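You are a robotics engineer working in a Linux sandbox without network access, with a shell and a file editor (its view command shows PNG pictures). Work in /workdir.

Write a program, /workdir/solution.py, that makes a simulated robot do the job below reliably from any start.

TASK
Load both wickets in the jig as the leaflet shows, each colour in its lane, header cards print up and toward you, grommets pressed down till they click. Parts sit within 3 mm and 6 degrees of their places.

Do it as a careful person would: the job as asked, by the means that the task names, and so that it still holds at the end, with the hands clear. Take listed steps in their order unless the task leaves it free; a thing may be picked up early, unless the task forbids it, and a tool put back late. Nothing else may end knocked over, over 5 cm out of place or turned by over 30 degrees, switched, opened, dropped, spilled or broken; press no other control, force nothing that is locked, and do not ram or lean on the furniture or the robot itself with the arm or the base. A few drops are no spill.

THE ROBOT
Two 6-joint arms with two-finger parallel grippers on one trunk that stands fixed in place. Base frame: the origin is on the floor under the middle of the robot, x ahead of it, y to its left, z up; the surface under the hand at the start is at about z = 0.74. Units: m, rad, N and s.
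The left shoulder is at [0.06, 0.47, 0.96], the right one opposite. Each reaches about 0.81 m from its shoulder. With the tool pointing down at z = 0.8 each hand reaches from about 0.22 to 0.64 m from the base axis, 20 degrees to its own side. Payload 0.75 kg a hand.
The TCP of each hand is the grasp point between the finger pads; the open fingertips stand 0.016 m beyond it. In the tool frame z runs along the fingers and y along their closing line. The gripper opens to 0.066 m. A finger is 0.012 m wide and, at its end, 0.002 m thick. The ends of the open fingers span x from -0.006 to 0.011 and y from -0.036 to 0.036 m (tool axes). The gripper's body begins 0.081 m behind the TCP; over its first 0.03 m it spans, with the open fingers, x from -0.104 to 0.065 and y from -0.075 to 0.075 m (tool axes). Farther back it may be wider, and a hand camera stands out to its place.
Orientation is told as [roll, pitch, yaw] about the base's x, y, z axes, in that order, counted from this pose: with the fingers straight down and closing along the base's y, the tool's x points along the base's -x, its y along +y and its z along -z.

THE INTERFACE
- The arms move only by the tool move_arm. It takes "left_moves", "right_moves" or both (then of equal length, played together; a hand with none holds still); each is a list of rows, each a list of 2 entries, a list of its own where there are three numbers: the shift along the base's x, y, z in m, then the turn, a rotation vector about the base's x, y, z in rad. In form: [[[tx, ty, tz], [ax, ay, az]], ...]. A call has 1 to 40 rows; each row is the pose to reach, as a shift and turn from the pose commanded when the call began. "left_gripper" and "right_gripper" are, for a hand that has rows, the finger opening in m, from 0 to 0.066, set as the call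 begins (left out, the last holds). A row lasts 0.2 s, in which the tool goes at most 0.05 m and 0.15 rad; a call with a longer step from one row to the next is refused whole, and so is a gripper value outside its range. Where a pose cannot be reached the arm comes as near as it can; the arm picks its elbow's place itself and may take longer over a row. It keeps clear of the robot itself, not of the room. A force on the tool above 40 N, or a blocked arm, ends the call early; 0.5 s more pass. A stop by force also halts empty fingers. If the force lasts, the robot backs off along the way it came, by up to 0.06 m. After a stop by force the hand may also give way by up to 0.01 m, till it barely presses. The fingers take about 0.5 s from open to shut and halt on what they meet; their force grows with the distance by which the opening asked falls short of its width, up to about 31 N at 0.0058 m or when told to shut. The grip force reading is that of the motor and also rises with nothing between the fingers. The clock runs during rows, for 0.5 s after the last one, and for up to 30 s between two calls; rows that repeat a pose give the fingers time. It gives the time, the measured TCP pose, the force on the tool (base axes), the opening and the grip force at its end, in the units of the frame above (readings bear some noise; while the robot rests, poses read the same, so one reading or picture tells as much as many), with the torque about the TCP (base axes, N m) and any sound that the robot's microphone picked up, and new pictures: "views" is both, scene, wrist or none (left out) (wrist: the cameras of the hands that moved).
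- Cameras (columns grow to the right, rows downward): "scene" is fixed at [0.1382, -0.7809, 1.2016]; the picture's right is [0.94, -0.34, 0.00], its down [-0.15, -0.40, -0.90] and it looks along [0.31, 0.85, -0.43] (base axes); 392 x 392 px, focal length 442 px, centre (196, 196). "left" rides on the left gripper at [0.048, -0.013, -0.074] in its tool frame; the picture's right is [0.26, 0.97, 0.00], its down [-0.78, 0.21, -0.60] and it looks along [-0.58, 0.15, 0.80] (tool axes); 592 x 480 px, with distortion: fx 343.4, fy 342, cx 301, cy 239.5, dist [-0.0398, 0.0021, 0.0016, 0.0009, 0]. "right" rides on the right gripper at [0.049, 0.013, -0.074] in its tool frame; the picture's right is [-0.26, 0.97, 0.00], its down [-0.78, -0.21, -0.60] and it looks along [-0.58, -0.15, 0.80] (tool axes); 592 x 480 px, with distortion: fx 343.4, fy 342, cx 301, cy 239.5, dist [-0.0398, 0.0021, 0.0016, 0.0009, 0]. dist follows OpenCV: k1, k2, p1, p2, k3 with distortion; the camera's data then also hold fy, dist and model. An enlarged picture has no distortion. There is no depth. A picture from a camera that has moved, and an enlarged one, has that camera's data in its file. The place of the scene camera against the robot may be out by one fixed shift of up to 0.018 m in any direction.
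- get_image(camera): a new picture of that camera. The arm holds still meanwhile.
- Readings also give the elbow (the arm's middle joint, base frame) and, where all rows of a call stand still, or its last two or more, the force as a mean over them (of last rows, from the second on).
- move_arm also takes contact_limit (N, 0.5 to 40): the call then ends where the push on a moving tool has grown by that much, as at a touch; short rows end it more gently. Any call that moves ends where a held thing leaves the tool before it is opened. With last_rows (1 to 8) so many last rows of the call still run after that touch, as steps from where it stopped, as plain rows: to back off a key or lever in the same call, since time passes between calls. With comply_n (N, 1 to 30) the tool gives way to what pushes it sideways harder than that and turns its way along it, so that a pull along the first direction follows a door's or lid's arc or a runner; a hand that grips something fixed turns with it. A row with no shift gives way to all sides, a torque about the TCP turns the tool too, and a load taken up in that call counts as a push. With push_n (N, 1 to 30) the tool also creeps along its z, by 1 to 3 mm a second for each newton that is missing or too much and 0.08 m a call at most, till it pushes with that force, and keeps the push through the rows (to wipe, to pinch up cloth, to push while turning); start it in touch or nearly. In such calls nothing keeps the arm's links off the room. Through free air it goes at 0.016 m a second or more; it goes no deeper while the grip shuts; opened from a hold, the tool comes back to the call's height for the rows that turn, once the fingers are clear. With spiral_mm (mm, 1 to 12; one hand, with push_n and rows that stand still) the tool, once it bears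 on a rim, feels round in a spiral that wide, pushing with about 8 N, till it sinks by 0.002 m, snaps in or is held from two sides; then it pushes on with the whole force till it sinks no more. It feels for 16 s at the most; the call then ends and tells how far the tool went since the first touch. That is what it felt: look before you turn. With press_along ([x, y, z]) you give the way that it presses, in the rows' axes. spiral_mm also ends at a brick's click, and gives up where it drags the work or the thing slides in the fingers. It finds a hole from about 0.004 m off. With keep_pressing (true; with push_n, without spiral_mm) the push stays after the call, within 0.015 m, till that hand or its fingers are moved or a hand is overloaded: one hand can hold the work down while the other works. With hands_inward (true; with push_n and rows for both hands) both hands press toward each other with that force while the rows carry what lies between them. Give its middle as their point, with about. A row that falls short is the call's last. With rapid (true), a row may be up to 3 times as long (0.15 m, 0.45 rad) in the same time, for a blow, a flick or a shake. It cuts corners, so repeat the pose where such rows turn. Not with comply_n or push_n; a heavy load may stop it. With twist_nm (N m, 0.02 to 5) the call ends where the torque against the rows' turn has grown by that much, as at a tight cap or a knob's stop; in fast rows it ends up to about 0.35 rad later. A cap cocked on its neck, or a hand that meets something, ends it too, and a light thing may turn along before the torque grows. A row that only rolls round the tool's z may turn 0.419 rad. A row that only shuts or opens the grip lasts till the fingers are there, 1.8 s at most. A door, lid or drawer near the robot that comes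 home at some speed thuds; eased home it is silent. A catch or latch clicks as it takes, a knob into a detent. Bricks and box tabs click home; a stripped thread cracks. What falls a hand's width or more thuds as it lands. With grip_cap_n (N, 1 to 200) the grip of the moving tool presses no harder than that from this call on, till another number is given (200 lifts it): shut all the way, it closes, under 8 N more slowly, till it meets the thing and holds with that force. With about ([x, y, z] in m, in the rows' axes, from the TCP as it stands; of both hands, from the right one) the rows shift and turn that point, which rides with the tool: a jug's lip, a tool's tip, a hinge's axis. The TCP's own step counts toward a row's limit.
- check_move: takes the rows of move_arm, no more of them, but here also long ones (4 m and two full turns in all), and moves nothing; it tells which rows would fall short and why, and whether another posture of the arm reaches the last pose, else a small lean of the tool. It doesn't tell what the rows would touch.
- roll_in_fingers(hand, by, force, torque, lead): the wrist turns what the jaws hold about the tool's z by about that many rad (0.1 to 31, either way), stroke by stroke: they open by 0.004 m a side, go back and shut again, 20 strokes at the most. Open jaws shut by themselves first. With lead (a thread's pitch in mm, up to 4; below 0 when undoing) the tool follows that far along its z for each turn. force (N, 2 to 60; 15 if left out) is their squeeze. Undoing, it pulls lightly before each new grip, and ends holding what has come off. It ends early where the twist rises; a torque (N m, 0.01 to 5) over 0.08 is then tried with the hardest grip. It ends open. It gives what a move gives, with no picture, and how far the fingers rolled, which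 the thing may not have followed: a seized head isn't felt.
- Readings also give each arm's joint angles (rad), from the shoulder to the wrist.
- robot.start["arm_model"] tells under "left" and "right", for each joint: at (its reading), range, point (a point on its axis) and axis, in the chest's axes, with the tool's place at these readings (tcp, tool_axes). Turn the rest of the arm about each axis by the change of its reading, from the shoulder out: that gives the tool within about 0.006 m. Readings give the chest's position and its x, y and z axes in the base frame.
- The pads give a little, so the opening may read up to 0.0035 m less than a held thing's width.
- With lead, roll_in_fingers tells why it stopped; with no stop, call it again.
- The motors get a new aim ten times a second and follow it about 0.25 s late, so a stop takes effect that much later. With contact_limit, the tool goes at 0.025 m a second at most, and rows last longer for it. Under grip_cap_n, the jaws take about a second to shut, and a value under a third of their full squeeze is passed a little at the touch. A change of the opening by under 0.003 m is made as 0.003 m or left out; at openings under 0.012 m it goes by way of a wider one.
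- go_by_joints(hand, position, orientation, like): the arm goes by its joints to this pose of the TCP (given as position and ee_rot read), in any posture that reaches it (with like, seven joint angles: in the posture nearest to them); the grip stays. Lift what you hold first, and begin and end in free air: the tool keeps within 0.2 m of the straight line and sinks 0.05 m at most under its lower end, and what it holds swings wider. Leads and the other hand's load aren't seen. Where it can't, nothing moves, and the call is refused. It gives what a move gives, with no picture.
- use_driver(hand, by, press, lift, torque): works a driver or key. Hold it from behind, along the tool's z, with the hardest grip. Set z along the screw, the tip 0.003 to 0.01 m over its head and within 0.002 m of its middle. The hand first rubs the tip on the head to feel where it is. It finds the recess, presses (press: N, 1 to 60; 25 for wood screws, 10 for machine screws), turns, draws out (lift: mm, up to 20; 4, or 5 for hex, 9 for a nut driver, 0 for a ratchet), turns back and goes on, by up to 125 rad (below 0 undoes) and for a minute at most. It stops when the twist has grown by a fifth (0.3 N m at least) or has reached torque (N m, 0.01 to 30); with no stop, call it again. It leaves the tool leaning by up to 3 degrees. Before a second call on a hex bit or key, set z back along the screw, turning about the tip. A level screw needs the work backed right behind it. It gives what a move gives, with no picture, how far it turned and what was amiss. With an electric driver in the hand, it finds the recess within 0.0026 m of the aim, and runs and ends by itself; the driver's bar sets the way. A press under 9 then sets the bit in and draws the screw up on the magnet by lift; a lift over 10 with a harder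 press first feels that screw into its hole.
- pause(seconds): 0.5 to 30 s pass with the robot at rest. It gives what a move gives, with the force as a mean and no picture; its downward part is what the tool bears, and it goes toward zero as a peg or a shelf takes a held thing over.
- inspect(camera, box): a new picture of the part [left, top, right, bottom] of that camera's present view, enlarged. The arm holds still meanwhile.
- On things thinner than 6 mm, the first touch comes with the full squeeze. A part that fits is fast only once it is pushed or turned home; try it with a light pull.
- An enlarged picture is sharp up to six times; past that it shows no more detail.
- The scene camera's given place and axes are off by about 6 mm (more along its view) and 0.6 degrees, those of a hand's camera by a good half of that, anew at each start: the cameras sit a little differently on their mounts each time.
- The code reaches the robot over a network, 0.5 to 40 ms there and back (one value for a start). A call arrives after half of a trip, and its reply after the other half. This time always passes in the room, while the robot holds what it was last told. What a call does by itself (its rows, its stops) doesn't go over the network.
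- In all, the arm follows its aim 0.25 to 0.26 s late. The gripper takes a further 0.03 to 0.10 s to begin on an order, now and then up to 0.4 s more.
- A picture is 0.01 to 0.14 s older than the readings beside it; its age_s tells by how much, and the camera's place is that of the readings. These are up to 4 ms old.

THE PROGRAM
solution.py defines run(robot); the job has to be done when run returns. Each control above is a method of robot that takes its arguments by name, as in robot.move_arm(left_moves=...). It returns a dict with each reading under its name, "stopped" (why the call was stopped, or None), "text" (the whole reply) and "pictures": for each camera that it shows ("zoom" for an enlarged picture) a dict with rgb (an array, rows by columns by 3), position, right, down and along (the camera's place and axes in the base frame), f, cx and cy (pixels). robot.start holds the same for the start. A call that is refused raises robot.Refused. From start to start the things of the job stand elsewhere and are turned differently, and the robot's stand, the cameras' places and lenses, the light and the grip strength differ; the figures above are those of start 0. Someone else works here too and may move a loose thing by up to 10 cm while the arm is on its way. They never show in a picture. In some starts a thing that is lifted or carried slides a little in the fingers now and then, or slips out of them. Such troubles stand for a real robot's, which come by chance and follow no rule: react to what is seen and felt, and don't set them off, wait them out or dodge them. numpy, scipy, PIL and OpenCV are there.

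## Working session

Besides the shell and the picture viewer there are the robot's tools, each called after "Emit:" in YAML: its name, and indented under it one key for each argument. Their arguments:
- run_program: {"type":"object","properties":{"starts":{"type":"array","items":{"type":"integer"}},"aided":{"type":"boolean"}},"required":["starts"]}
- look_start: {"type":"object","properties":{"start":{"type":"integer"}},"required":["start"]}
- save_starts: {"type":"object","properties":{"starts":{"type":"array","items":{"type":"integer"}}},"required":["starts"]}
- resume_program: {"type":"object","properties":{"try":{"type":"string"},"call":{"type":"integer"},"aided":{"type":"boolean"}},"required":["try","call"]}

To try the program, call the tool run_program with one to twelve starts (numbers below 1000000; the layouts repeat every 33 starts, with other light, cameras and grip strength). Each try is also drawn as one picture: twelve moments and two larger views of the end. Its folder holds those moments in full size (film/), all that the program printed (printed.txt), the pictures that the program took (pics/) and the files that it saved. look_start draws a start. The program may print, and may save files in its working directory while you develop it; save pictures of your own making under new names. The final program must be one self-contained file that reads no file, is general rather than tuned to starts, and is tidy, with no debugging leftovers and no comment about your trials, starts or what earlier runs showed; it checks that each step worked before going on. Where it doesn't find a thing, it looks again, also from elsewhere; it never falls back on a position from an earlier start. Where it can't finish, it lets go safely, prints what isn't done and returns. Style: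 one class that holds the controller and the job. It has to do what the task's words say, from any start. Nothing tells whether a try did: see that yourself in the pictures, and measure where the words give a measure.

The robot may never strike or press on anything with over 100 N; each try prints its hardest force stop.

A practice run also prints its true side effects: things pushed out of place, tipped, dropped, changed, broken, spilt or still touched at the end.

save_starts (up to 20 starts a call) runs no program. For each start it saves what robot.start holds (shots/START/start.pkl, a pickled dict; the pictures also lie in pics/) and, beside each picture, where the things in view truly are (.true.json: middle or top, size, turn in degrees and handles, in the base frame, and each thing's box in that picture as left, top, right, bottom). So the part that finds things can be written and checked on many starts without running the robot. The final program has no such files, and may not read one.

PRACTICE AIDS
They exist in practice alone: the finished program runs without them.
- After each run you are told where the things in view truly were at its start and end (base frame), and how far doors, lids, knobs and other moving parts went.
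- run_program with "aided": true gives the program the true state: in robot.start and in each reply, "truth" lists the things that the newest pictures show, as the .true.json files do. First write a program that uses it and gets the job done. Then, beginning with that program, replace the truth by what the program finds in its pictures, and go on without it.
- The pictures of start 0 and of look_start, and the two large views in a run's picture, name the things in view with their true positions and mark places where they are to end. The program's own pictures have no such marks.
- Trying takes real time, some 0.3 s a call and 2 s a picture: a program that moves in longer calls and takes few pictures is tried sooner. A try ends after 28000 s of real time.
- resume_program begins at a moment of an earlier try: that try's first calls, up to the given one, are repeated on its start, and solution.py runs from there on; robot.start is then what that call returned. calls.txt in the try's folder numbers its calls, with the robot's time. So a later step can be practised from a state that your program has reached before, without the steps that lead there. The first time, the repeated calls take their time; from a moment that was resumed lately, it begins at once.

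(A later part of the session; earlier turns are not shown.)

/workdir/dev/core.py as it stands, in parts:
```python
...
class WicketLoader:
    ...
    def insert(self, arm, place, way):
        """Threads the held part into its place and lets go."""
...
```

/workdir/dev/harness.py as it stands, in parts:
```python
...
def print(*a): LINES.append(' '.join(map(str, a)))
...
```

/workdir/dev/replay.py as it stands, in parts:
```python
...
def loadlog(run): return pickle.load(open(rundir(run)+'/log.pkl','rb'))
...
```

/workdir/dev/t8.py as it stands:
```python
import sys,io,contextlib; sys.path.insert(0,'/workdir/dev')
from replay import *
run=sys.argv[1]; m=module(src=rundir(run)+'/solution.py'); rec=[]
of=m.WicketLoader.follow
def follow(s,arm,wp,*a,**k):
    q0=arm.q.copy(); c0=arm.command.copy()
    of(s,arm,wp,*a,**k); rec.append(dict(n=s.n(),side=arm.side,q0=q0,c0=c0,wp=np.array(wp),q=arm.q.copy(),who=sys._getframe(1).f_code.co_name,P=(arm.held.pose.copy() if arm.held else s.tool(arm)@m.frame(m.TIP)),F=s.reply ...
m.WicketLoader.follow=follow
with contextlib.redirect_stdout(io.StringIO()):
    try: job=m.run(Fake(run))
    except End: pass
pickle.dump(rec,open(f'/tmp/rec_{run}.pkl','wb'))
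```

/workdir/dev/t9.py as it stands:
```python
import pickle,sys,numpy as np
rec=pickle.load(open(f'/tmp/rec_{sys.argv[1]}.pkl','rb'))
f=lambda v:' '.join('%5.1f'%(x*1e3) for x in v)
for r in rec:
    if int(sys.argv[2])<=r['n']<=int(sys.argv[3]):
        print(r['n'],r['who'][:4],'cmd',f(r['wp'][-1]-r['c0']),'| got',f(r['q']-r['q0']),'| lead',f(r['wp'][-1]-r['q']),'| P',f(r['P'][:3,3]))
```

```bash
cd /workdir; grep -v -e approach -e sink -e "measure grom" runs/028_start0/dev.txt | cut -c1-130 | head -72; python - <<'E'
import sys; sys.path.insert(0,'/workdir/dev')
from replay import *
L=loadlog('028_start0')['log']
print([ (i,k) for i,l in enumerate(L) for k in l[2] if k not in L[2][2]][:20])
print([(i,l[2]['text'][-300:]) for i,l in enumerate(L) if 'click' in l[2].get('text','') or 'sound' in l[2].get('text','')][:5])
E
```

```text
[0] PICK grom l c0.7 y-15 l10 at(0,0,7)
  [12] shut 13.0 mm 5 N
  [14] #2 check_gri grom s0.87 n45 c0.4 (0.4 0.0 -0.3|0.3 0.9 -0.0)
  [17] #3 check_gri grom s0.93 n45 c0.8 (-0.1 0.1 0.3|0.1 -0.2 -0.0)
  [17] #4 measure_w wick s0.92 n51 c1.0 (0.1 0.1 -0.0|-0.0 0.3 -0.2)
  [30] thread x12 (-1.3 0.2 -5.7)
  [31] #5 check_gri grom s0.96 n45 c0.8 (0.1 -0.0 -0.2|0.1 0.1 0.0)
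  [40] lower x9 (-0.1 0.6 1.7) [-5.3, 6.0, 2.6]
  [41] shut 13.0 mm 31 N
  [42] press [ 0.3 67.8 63.5] [2.2, -1.5, 3.4] [ -2. -10.   2.  -0.  -8.   2.]
  [43] press [ 0.8 67.8 63.2] [-0.9, 1.3, 6.7] [-2. -3.  4. -2. -1.  3.]
  [44] press [-0.1 68.  63. ] [-2.0, 1.3, 10.0] [-2.  3.  9. -0. -0.  3.]
  [45] press [-0.8 68.1 62.7] [-2.4, 2.4, 14.3] [-3. 10. 12.  4.  1. -4.]
  [46] press [-1.4 68.5 62.3] [-3.9, 3.3, 16.7] [-2. 16. 17. -0.  1. -5.]
  [47] press [-2.6 69.2 62.9] [6.0, -5.0, 10.4] [-2. -5. 18.  0.  1. -5.]
  [48] TEXT ['heard: snap']
  [48] press [-2.6 70.2 61.4] [-2.5, 2.9, 19.2] [-4. 32. 16.  1.  9. -5.]
  [49] press [-2.8 70.4 61.4] [-3.1, 3.4, 21.9] [-4. 39. 17. -1. 11. -5.]
  [50] press [-3.2 71.  59.3] [0.3, 0.8, 21.8] [-4. 42. 21. -1. 15. -3.]
  [51] press [-4.2 72.6 57.7] [10.1, -9.6, 15.5] [-5. 18. 23. -3. 14.  0.]
  [52] press [-4.6 72.9 57.7] [7.0, -4.7, 17.0] [-5. 27. 22. -4. 21.  2.]
  [53] press [-4.1 73.2 56.3] [4.9, -3.7, 32.5] [-8. 58. 31.  1. 21.  1.]
  [54] press [-3.9 73.3 57. ] [-2.7, 2.1, 0.1] [ -0. -26.  -0.  -0.  -8.  -0.]
  [59] #6 measure_w wick s0.90 n40 c1.0 (0.0 0.1 -0.2|-0.1 -1.0 0.2)
[59] PICK grom l c0.9 y-30 l15 at(0,0,7)
  [73] shut 12.4 mm 8 N
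  [75] #10 check_gri grom s0.93 n46 c0.2 (0.6 -0.2 -0.2|-0.4 -0.5 -0.0)
  [78] #11 check_gri grom s0.96 n46 c0.9 (-0.1 0.0 0.2|-0.3 -0.2 0.0)
  [78] #12 measure_w wick s0.94 n78 c1.0 (0.2 0.1 0.3|-0.0 -0.3 -0.1)
  [91] thread x12 (-0.8 0.9 -5.0)
  [92] #13 check_gri grom s0.93 n46 c0.6 (-0.5 0.2 0.6|0.0 -0.1 0.0)
  [96] lower x4 (-0.2 0.4 1.9) [-1.4, 0.5, 3.3]
  [97] shut 12.4 mm 31 N
  [98] press [ 0.8 35.4 64.4] [6.6, -6.6, -2.1] [ -1. -41.   4.   0.  -8.   0.]
  [99] press [ 0.1 35.8 64. ] [6.1, -7.9, 0.9] [ -1. -30.   0.  -1.   1.  -2.]
  [100] press [-0.5 36.  63.7] [-3.2, 4.7, 8.2] [-0.  7. -1. -1.  5. -2.]
  [101] press [-0.8 36.  63.6] [-4.0, 3.0, 12.2] [ 3. 13.  5. -0.  6. -1.]
  [102] press [-1.4 36.4 63.3] [-3.8, 2.1, 14.9] [ 3. 18. 13.  1.  4.  1.]
  [103] TEXT ['heard: snap']
  [103] press [-1.9 36.4 62.2] [6.5, -7.4, 19.1] [ 3. 25. 18.  2. 12.  1.]
  [104] press [-2.8 36.8 62.1] [-1.9, 0.4, 18.0] [ 3. 30. 24.  4.  6. -1.]
  [105] press [-3.  37.  62.3] [8.1, -9.4, 12.3] [ 3.  7. 30.  5. 10. -5.]
  [106] press [-4.2 38.  59.8] [4.6, -5.7, 23.2] [ 4. 43. 30.  4. 16. -5.]
  [107] press [-4.3 38.3 59.3] [9.0, -11.5, 15.1] [ 4. 18. 32.  4. 17. -5.]
  [108] press [-4.8 38.7 59.3] [13.9, -16.2, 17.4] [ 5. 29. 27.  4. 28. -5.]
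  [109] press [-4.5 40.3 56.9] [10.6, -11.7, 30.7] [ 3. 61. 36.  2. 27. -2.]
  [110] press [-4.  40.4 58. ] [-1.7, 2.0, -1.0] [ -2. -28.   2.   2. -10.  -6.]
  [115] #14 measure_w wick s0.84 n32 c1.0 (0.0 0.0 -0.0|0.2 0.2 -0.5)
[115] PICK grom r c1.0 y75 l15 at(0,0,7)
  [131] shut 12.4 mm 8 N
  [133] #18 check_gri grom s0.95 n44 c0.6 (0.4 0.7 -0.5|0.0 0.1 0.0)
  [136] #19 check_gri grom s0.86 n44 c0.5 (0.0 0.0 -0.1|-0.5 0.1 -0.0)
  [136] #20 measure_w wick s0.92 n61 c1.0 (-0.2 0.3 0.6|0.2 0.1 0.5)
  [158] thread x21 (-0.7 0.1 -6.9)
  [159] #21 check_gri grom s0.89 n44 c0.7 (-0.3 -0.4 0.5|0.1 -0.1 0.0)
  [161] lower x2 (-0.6 -0.1 1.7) [-4.0, -4.1, 2.4]
  [162] shut 12.4 mm 31 N
  [163] press [  0.1 -35.9  63.8] [7.4, 8.8, -2.3] [ -2. -37.  -3.   2.  -4.  -2.]
  [164] press [ -0.8 -35.8  63.1] [3.5, 4.7, 9.5] [-3.  0. -2.  3.  4. -2.]
  [165] press [ -1.5 -35.8  63.2] [2.0, 1.7, 9.3] [-2.  8. -2. -0.  6.  3.]
  [166] press [ -2.2 -36.6  63. ] [-3.1, -2.4, 11.3] [-3. 11. 10.  1. -2. -2.]
  [167] press [ -2.7 -36.1  62.9] [2.0, 4.3, 15.7] [-3. 18. 18. -1.  3.  0.]
  [168] press [ -3.  -36.1  62.7] [2.3, 1.7, 18.4] [-4. 26. 21.  4.  9. -3.]
  [169] TEXT ['heard: snap']
  [169] press [ -3.1 -36.6  60.9] [7.4, 8.5, 20.7] [-3. 31. 22.  4. 17.  1.]
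  [170] press [ -3.9 -37.1  60.8] [0.2, 0.9, 19.6] [-3. 33. 34.  4.  5.  5.]
  [171] press [ -4.6 -37.4  60.8] [12.4, 13.6, 11.9] [-3. 13. 36.  5. 14.  5.]
  [172] press [ -5.1 -37.8  60.7] [14.9, 16.5, 14.9] [-3. 24. 32.  5. 25.  4.]
  [173] press [ -6.6 -40.7  56.7] [5.7, 5.0, 27.1] [-1. 56. 31.  5. 22.  6.]
  [174] press [ -6.7 -40.9  56.9] [12.2, 14.0, 18.9] [-1. 32. 37.  7. 24.  6.]
  [175] press [ -6.  -41.6  58.4] [-1.5, -1.7, -2.5] [  2. -24.  -2.  -0.  -8.   1.]
  [180] #22 measure_w wick s1.00 n46 c1.0 (-0.0 0.1 -0.4|-1.8 -2.0 -0.1)
[(0, 'left_mean force'), (0, 'right_mean force'), (0, "right joints allow a turn about the tool's z of"), (0, 'arm_model'), (1, "right joints allow a turn about the tool's z of"), (3, 'left_mean force'), (3, 'right_mean force'), (4, 'left_mean force'), (4, 'right_mean force'), (5, 'left_mean force'), (5, 'right_mean force'), (6, 'left_mean force'), (6, 'right_mean force'), (7, 'left_mean force'), (7, 'right_mean force'), (8, 'left_mean force'), (8, 'right_mean force'), (9, 'left_mean force'), (9, 'right_mean force'), (10, 'left_mean force')]
[]
```

```bash
cd /workdir; for s in 1 3; do echo == $s; grep -v -e '#' -e approach -e sink runs/026_start$s/dev.txt | cut -c1-150 | uniq | head -34; done; echo == 2;  grep -v -e '#' -e approach -e sink -e press runs/026_start2/dev.txt | cut -c1-150 | uniq | sed -n '1,60p'
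```

```text
== 1
[73] PICK grom l c7.1 y-45 l25 at(0,0,5) VIA(44,241,0,-20)
[100] PICK wick l c0.5 y-0 l10 at(0,0,68)
  [132] thread x16 (-0.1 0.3 -5.8)
[141] PICK wick r c3.8 y30 l25 at(0,-16,50)
  [184] thread x23 (1.7 1.8 -2.9)
  [216] thread x25 (0.8 0.2 -0.8)
  [242] thread x18 (1.3 -0.1 -7.4)
[254] PICK back l c0.6 y-0 l-5 at(-77,0,-2)
  [293] thread x21 (-1.3 0.5 -5.4)
[300] PICK back r c2.4 y-0 l20 at(-92,0,-0)
  [333] thread x15 (-1.1 0.3 -6.4)
[342] PICK blue l c0.5 y-0 l-5 at(-77,0,4)
  [385] thread x23 (-1.4 0.5 -5.6)
[393] PICK pink l c1.2 y-0 l10 at(-77,0,5)
  [421] thread x12 (-0.0 1.5 -5.2)
Trouble: no blue can be reached
Giving up: too many troubles
  [431] TEXT ['taken']
== 3
[78] PICK wick l c0.3 y-0 l5 at(0,0,68)
  [117] thread x22 (-1.5 0.7 -6.3)
[127] PICK wick l c4.0 y-60 l30 at(0,16,68)
  [165] thread x17 (-1.4 0.9 -7.5)
[173] PICK back l c0.6 y-0 l-5 at(-77,0,-2)
  [213] thread x23 (-0.8 0.8 -6.7)
[222] PICK back r c12.0 y-0 l-5 at(-77,0,-2) VIA(-233,-362,0,104)
[250] PICK back r c8.9 y-0 l35 at(-137,0,1)
Trouble: the fingers missed the backing
[273] PICK back r c8.9 y-0 l35 at(-137,0,1)
Trouble: the fingers missed the backing
[293] PICK back r c14.9 y180 l25 at(-47,0,0) VIA(-241,-365,0,107)
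Trouble: the right arm stays off its aim
  [320] STOPPED stopped in row 13 (right hand): the held thing left the tool; the commanded pose is now the measured one
Trouble: the right arm was stopped: stopped in row 13 (right hand): the held thing left the tool; the commanded pose is now the measured one
[331] PICK back r c6.5 y180 l-5 at(-77,0,-2) VIA(-234,-409,0,-84)
[361] PICK back l c2.9 y-0 l25 at(-92,0,0)
Trouble: the left arm stays off its aim
[371] PICK back l c2.9 y-0 l25 at(-92,0,0)
Trouble: the left arm stays off its aim
[380] PICK back l c2.9 y-0 l25 at(-92,0,0)
Trouble: the left arm stays off its aim
[389] PICK back l c2.9 y-0 l25 at(-92,0,0)
Trouble: the left arm stays off its aim
Giving up: too many troubles
  [400] TEXT ['taken']
== 2
[75] PICK wick l c0.4 y-0 l5 at(0,0,68)
  [109] thread x16 (-0.2 0.4 -6.0)
[117] PICK wick r c3.2 y45 l25 at(0,-16,50)
  [159] thread x24 (0.6 -0.0 -5.7)
[167] PICK back l c0.6 y-0 l-5 at(-77,0,-2)
  [202] thread x15 (-1.7 0.3 -7.6)
[212] PICK back r c2.9 y-0 l25 at(-92,0,0)
  [246] thread x14 (0.3 -1.3 -9.9)
[256] PICK blue l c0.5 y-0 l-5 at(-77,0,4)
  [292] thread x19 (-0.9 -0.1 -5.4)
[300] PICK pink r c2.2 y-0 l20 at(-92,0,6)
  [315] STOPPED stopped in row 10 (right hand): the held thing left the tool; the commanded pose is now the measured one
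Trouble: the right arm was stopped: stopped in row 10 (right hand): the held thing left the tool; the commanded pose is now the measured one
[326] PICK pink l c2.0 y-0 l15 at(-92,0,5)
  [360] thread x11 (-1.4 1.4 -7.8)
[373] PICK blue l c3.0 y-0 l25 at(-92,0,6)
  [414] thread x19 (-1.6 -0.4 -6.4)
[422] PICK pink r c2.2 y-0 l20 at(-92,0,6)
  [460] thread x14 (0.2 -1.2 -5.3)
[469] PICK head l c0.4 y-0 l5 at(-1,0,-2)
  [502] thread x14 (-0.9 -0.2 -5.7)
[510] PICK head r c4.8 y-0 l-5 at(-1,0,-2) VIA(-204,-195,0,-63)
Trouble: the header isn't where it was
[523] PICK head r c4.8 y-0 l-5 at(-1,0,-2) VIA(-218,-189,0,-56)
Trouble: the header isn't where it was
[532] PICK head r c4.8 y-0 l-5 at(-1,0,-2) VIA(-214,-184,0,-47)
Trouble: the header isn't where it was
[542] PICK head r c4.8 y-0 l-5 at(-1,0,-2) VIA(-194,-189,0,-54)
Trouble: the header isn't where it was
[551] PICK head r c4.8 y-0 l-5 at(-1,0,-2) VIA(-212,-201,0,-58)
Trouble: the header isn't where it was
[560] PICK head r c4.8 y-0 l-0 at(-1,0,-2) VIA(-158,-183,0,-52)
Trouble: the header isn't where it was
[570] PICK head r c4.8 y-0 l-0 at(-1,0,-2) VIA(-193,-181,0,-37)
Trouble: the header isn't where it was
[581] PICK head r c4.8 y-0 l-5 at(-1,0,-2) VIA(-201,-197,0,-56)
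[607] PICK head l c1.5 y-0 l20 at(-1,0,-0)
  [652] thread x19 (-0.9 0.7 -5.7)
[660] PICK grom l c0.7 y-15 l10 at(0,0,5)
  [670] shut 10.3 mm 33 N
  [694] thread x18 (-0.9 -0.2 -7.0)
[713] PICK grom l c0.5 y-30 l5 at(0,0,5)
  [728] shut 10.6 mm 33 N
  [751] thread x17 (-0.4 0.4 -5.6)
[770] PICK grom r c4.1 y30 l35 at(0,0,5)
  [783] shut 10.3 mm 33 N
  [813] thread x23 (-0.3 2.5 -2.5)
  [843] thread x23 (-0.0 2.3 -2.9)
  [871] thread x21 (1.3 4.3 -2.9)
  [906] thread x28 (1.0 1.5 -2.9)
  [938] thread x24 (2.5 2.0 -3.0)
  [950] STOPPED stopped in row 4 (right hand): the force on the tool passed its limit at 43 N (the readings are from after the stop); the commanded po
  [950] TEXT ['stops so far: 1, the hardest at 43 N']
  [951] TEXT ['stops so far: 1, the hardest at 43 N']
Trouble: the right arm was stopped: stopped in row 4 (right hand): the force on the tool passed its limit at 43 N (the readings are from after the sto
  [952] TEXT ['stops so far: 1, the hardest at 43 N']
  [953] TEXT ['stops so far: 1, the hardest at 43 N']
  [954] TEXT ['stops so far: 1, the hardest at 43 N']
  [955] TEXT ['stops so far: 1, the hardest at 43 N']
  [956] TEXT ['stops so far: 1, the hardest at 43 N']
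```

```bash
cd /workdir; python dev/t8.py 026_start3; python dev/t9.py 026_start3 251 268 | sed 's/foll //' | cut -c1-200 | tail -9;  python dev/t9.py 026_start3 294 320 | sed 's/foll //' | tail -17; python - <<'E'
import sys; sys.path.insert(0,'/workdir/dev')
from replay import *
L=loadlog('026_start3')['log']
for n in (266,267,268,269,312,365): print(n,L[n][0],L[n][2]['right_gripper_width'],L[n][2]['right_joint angles'],L[n][2]['left_joint angles'],[(t['centre'],t['yaw'],t['tilt']) for t in L[n][2].get('truth',[]) if 'backing' in t['name']],[x for x in L[n][2]['text'].split('\n') if 'short' in x or 'reach' in x])
D=loadlog('026_start2')
print([(i,f['views'][-1][0],round(f['support'],2)) for i,f in enumerate(D['fits']) if f['kind']=='header' and 510<f['views'][-1][0]<590 and len(f['views'])==1])
E
```

```text
260 cmd   0.0  12.4  -1.4  10.8  -5.9 -14.3 | got   0.6   8.9  -0.7   7.7  -4.5 -10.0 | lead  -0.8   2.0  -4.9   9.8  -0.4 -10.8 | P -198.0 -495.0   6.6
261 cmd   0.5   0.0   0.0  -1.5   3.5   0.2 | got  -0.7   2.0   0.2   9.4  -0.4 -13.9 | lead   0.4  -0.1  -5.1  -1.1   3.4   3.2 | P -197.3 -494.5   6.4
262 cmd   1.0   0.0   0.0  -6.1   2.6   7.3 | got   0.2   0.2  -0.3  -2.3   0.7   6.5 | lead   1.2  -0.3  -4.8  -4.9   5.4   4.0 | P -197.6 -494.5   6.4
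263 cmd   0.8   0.0   0.0  -4.8   2.4   3.1 | got   1.3  -0.2   0.5  -8.9  -0.4   5.5 | lead   0.8  -0.1  -5.2  -0.8   8.2   1.7 | P -198.9 -495.0   6.1
264 cmd   0.0  21.6  -2.8  21.2 -10.5 -27.2 | got  -0.6  15.6  -1.4   6.6   0.1 -19.2 | lead   1.4   5.8  -6.7  13.8  -2.4  -6.3 | P -200.7 -494.7   2.8
265 cmd   0.0   7.7  -1.1   6.6  -3.8  -9.5 | got  -2.5   3.5  -1.5   3.1   3.1  -5.3 | lead   3.9  10.0  -6.4  17.3  -9.3 -10.5 | P -200.5 -494.6   2.6
266 cmd   0.0   2.3  -1.0   2.1  -3.3  -8.2 | got  -4.6   2.5  -0.5   2.7   4.6  -7.0 | lead   8.6   9.9  -6.9  16.7 -17.2 -11.7 | P -200.5 -494.7   2.7
267 cmd   0.0   0.0   0.0   0.0   0.0   0.0 | got  -0.9   0.5   0.6   1.7   0.4  -1.5 | lead   9.5   9.4  -7.6  15.0 -17.6 -10.1 | P -200.6 -494.8   2.6
268 cmd 670.6 -465.2 -428.5 -866.8 617.0 3402.7 | got 676.2 -437.9 -424.0 -851.3 598.4 3389.2 | lead   3.8 -17.9 -12.1  -0.5   1.0   3.4 | P -232.3 -409.0 182.4
301 cmd   0.1  11.5  -0.7  -3.2 -10.1   5.3 | got   5.4  10.0  -2.3  -4.5  -1.4   6.1 | lead   3.4   0.2  -5.1  -7.2  -7.0  10.4 | P -220.5 -407.0   7.1
302 cmd   0.1  18.7  -1.4  -5.3 -16.1   8.6 | got   0.2   7.6  -0.4  -2.8  -2.9   2.5 | lead   3.3  11.3  -6.1  -9.7 -20.2  16.4 | P -220.7 -407.8   4.9
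303 cmd   0.1   5.4  -1.0  -3.4  -3.9   2.3 | got   0.0   6.2  -2.5  -2.5  -3.0  -0.0 | lead   3.3  10.5  -4.6 -10.5 -21.1  18.7 | P -220.2 -407.5   3.2
304 cmd   0.0   1.1  -0.6  -2.0   1.3  -2.3 | got   0.1   0.3  -0.3  -0.5  -0.2   0.2 | lead   3.3  11.3  -4.9 -12.0 -19.6  16.2 | P -220.1 -407.4   3.2
305 cmd   0.0   0.0   0.0   0.0   0.0   0.0 | got   1.1   3.3  -2.5  -1.0   1.0   0.5 | lead   2.2   8.1  -2.4 -11.0 -20.6  15.7 | P -220.0 -407.0   2.6
306 cmd  -0.7 -128.8   1.4  29.1 100.2 -51.2 | got  -1.9 -108.2   0.2  22.5  95.6 -41.8 | lead   3.4 -12.5  -1.2  -4.4 -16.0   6.3 | P -230.0 -361.2  36.9
307 cmd   0.0   0.0   0.0   0.0   0.0   0.0 | got  -0.0  -0.1  -0.2  -0.1   0.1  -0.1 | lead   3.5 -12.4  -1.0  -4.3 -16.1   6.3 | P -230.0 -361.2  36.9
308 cmd  22.3   8.0  33.0 -11.1 -21.0 -15.8 | got  20.1  -1.3  29.1  -9.2 -22.0 -19.2 | lead   5.7  -3.1   2.9  -6.3 -15.1   9.7 | P -240.0 -364.7  32.4
309 cmd   0.0   0.0   0.0   0.0   0.0   0.0 | got  -0.1  -0.0   0.1  -0.0   0.0  -0.0 | lead   5.8  -3.1   2.8  -6.2 -15.1   9.7 | P -240.0 -364.8  32.4
310 cmd   5.4  56.3   6.4 -20.9 -60.8  40.5 | got   5.0  40.0   7.1 -17.9 -60.9  33.6 | lead   6.2  13.2   2.2  -9.2 -15.0  16.5 | P -240.0 -362.0  17.1
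311 cmd   0.4   8.5  -4.6  -3.0   0.0   1.1 | got   5.2   2.5   0.1  -5.8  -0.3   5.7 | lead   1.3  19.2  -2.5  -6.4 -14.7  12.0 | P -240.6 -361.7  16.4
312 cmd  -7.4   0.0  -0.7   5.2   0.0  -3.6 | got  -3.3   0.5   0.5   3.4  -1.4  -0.5 | lead  -2.8  18.7  -3.7  -4.6 -13.3   8.9 | P -240.3 -362.1  16.1
314 cmd  -2.5  26.2  -0.2  -2.8  -1.4   2.1 | got  -0.2  -0.1   0.2  -0.4  -6.5   0.1 | lead  -1.9   7.0  -5.0  -3.5   1.9   3.7 | P -239.9 -360.9  16.1
315 cmd  -0.9  11.9  -2.4  -1.2   5.9   0.9 | got   0.2   0.3  -0.1  -0.4   0.6   0.2 | lead  -3.0  18.6  -7.3  -4.3   7.2   4.4 | P -239.9 -361.1  16.0
316 cmd  -1.1  -0.0  -0.3  -0.9   4.7   0.7 | got   0.1   1.2  -0.1  -1.7   3.8   8.9 | lead  -4.3  17.4  -7.5  -3.5   8.1  -3.8 | P -239.6 -361.9  15.8
317 cmd  -1.3   0.0  -0.2   3.3   0.9 -10.6 | got  -0.4   0.5  -1.1   0.6   2.2 -12.9 | lead  -5.2  16.9  -6.6  -0.8   6.8  -1.5 | P -240.1 -362.2  15.9
318 cmd  -1.7 -258.3 -37.2  57.1 245.0 -112.6 | got  -3.3 -235.9 -39.3  57.2 246.9 -111.1 | lead  -3.5  -5.5  -4.5  -0.9   4.8  -3.1 | P -238.7 -361.1 103.6
266 move_arm 0.0657 [0.016, 0.422, 0.0, 2.454, 1.044, 0.738, -2.724] [-0.241, -0.476, 0.0, 2.227, -0.028, 1.405, -0.227] [([0.402, 0.202, 0.768], -90.0, 0), ([0.269, -0.287, 0.742], 14.0, 0)] []
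267 move_arm 0.065 [0.016, 0.422, 0.0, 2.454, 1.045, 0.738, -2.726] [-0.241, -0.476, 0.0, 2.227, -0.028, 1.405, -0.227] [([0.402, 0.202, 0.768], -90.0, 0), ([0.269, -0.287, 0.742], 14.0, 0)] []
268 move_arm 0.066 [0.691, -0.016, 0.0, 2.03, 0.194, 1.337, 0.663] [-0.241, -0.476, 0.0, 2.227, -0.028, 1.405, -0.227] [([0.402, 0.202, 0.768], -90.0, 0), ([0.269, -0.287, 0.742], 14.0, 0)] []
269 move_arm 0.066 [0.693, -0.016, 0.0, 2.03, 0.194, 1.337, 0.663] [-0.241, -0.476, 0.0, 2.227, -0.028, 1.405, -0.227] [([0.402, 0.202, 0.768], -90.0, 0), ([0.269, -0.287, 0.742], 14.0, 0)] []
312 move_arm 0.0554 [1.045, 0.422, 0.0, 2.142, -0.382, 0.92, 2.648] [-0.241, -0.476, 0.0, 2.227, -0.028, 1.405, -0.229] [([0.402, 0.202, 0.768], -90.0, 0), ([0.264, -0.286, 0.758], 17.0, 1)] []
365 move_arm 0.066 [-0.237, -0.469, 0.0, 2.187, 0.016, 1.417, -0.209] [1.272, 1.023, 0.0, 0.829, 0.084, 0.89, -0.234] [([0.402, 0.202, 0.768], -90.0, 0), ([0.239, -0.185, 0.742], -174.0, 0)] ["left hand out of reach, approached as far as the arm can: row 4 (row 4: the arm would meet the robot's body; short by 0.004 m and 0.0 rad)"]
[(141, 516, np.float64(0.9)), (142, 517, np.float64(0.92)), (147, 526, np.float64(0.92)), (150, 536, np.float64(0.93)), (159, 545, np.float64(0.89)), (162, 554, np.float64(0.89)), (167, 563, np.float64(0.82)), (168, 564, np.float64(0.82)), (175, 574, np.float64(0.82)), (176, 575, np.float64(0.82)), (179, 584, np.float64(0.94)), (180, 585, np.float64(0.92))]
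```

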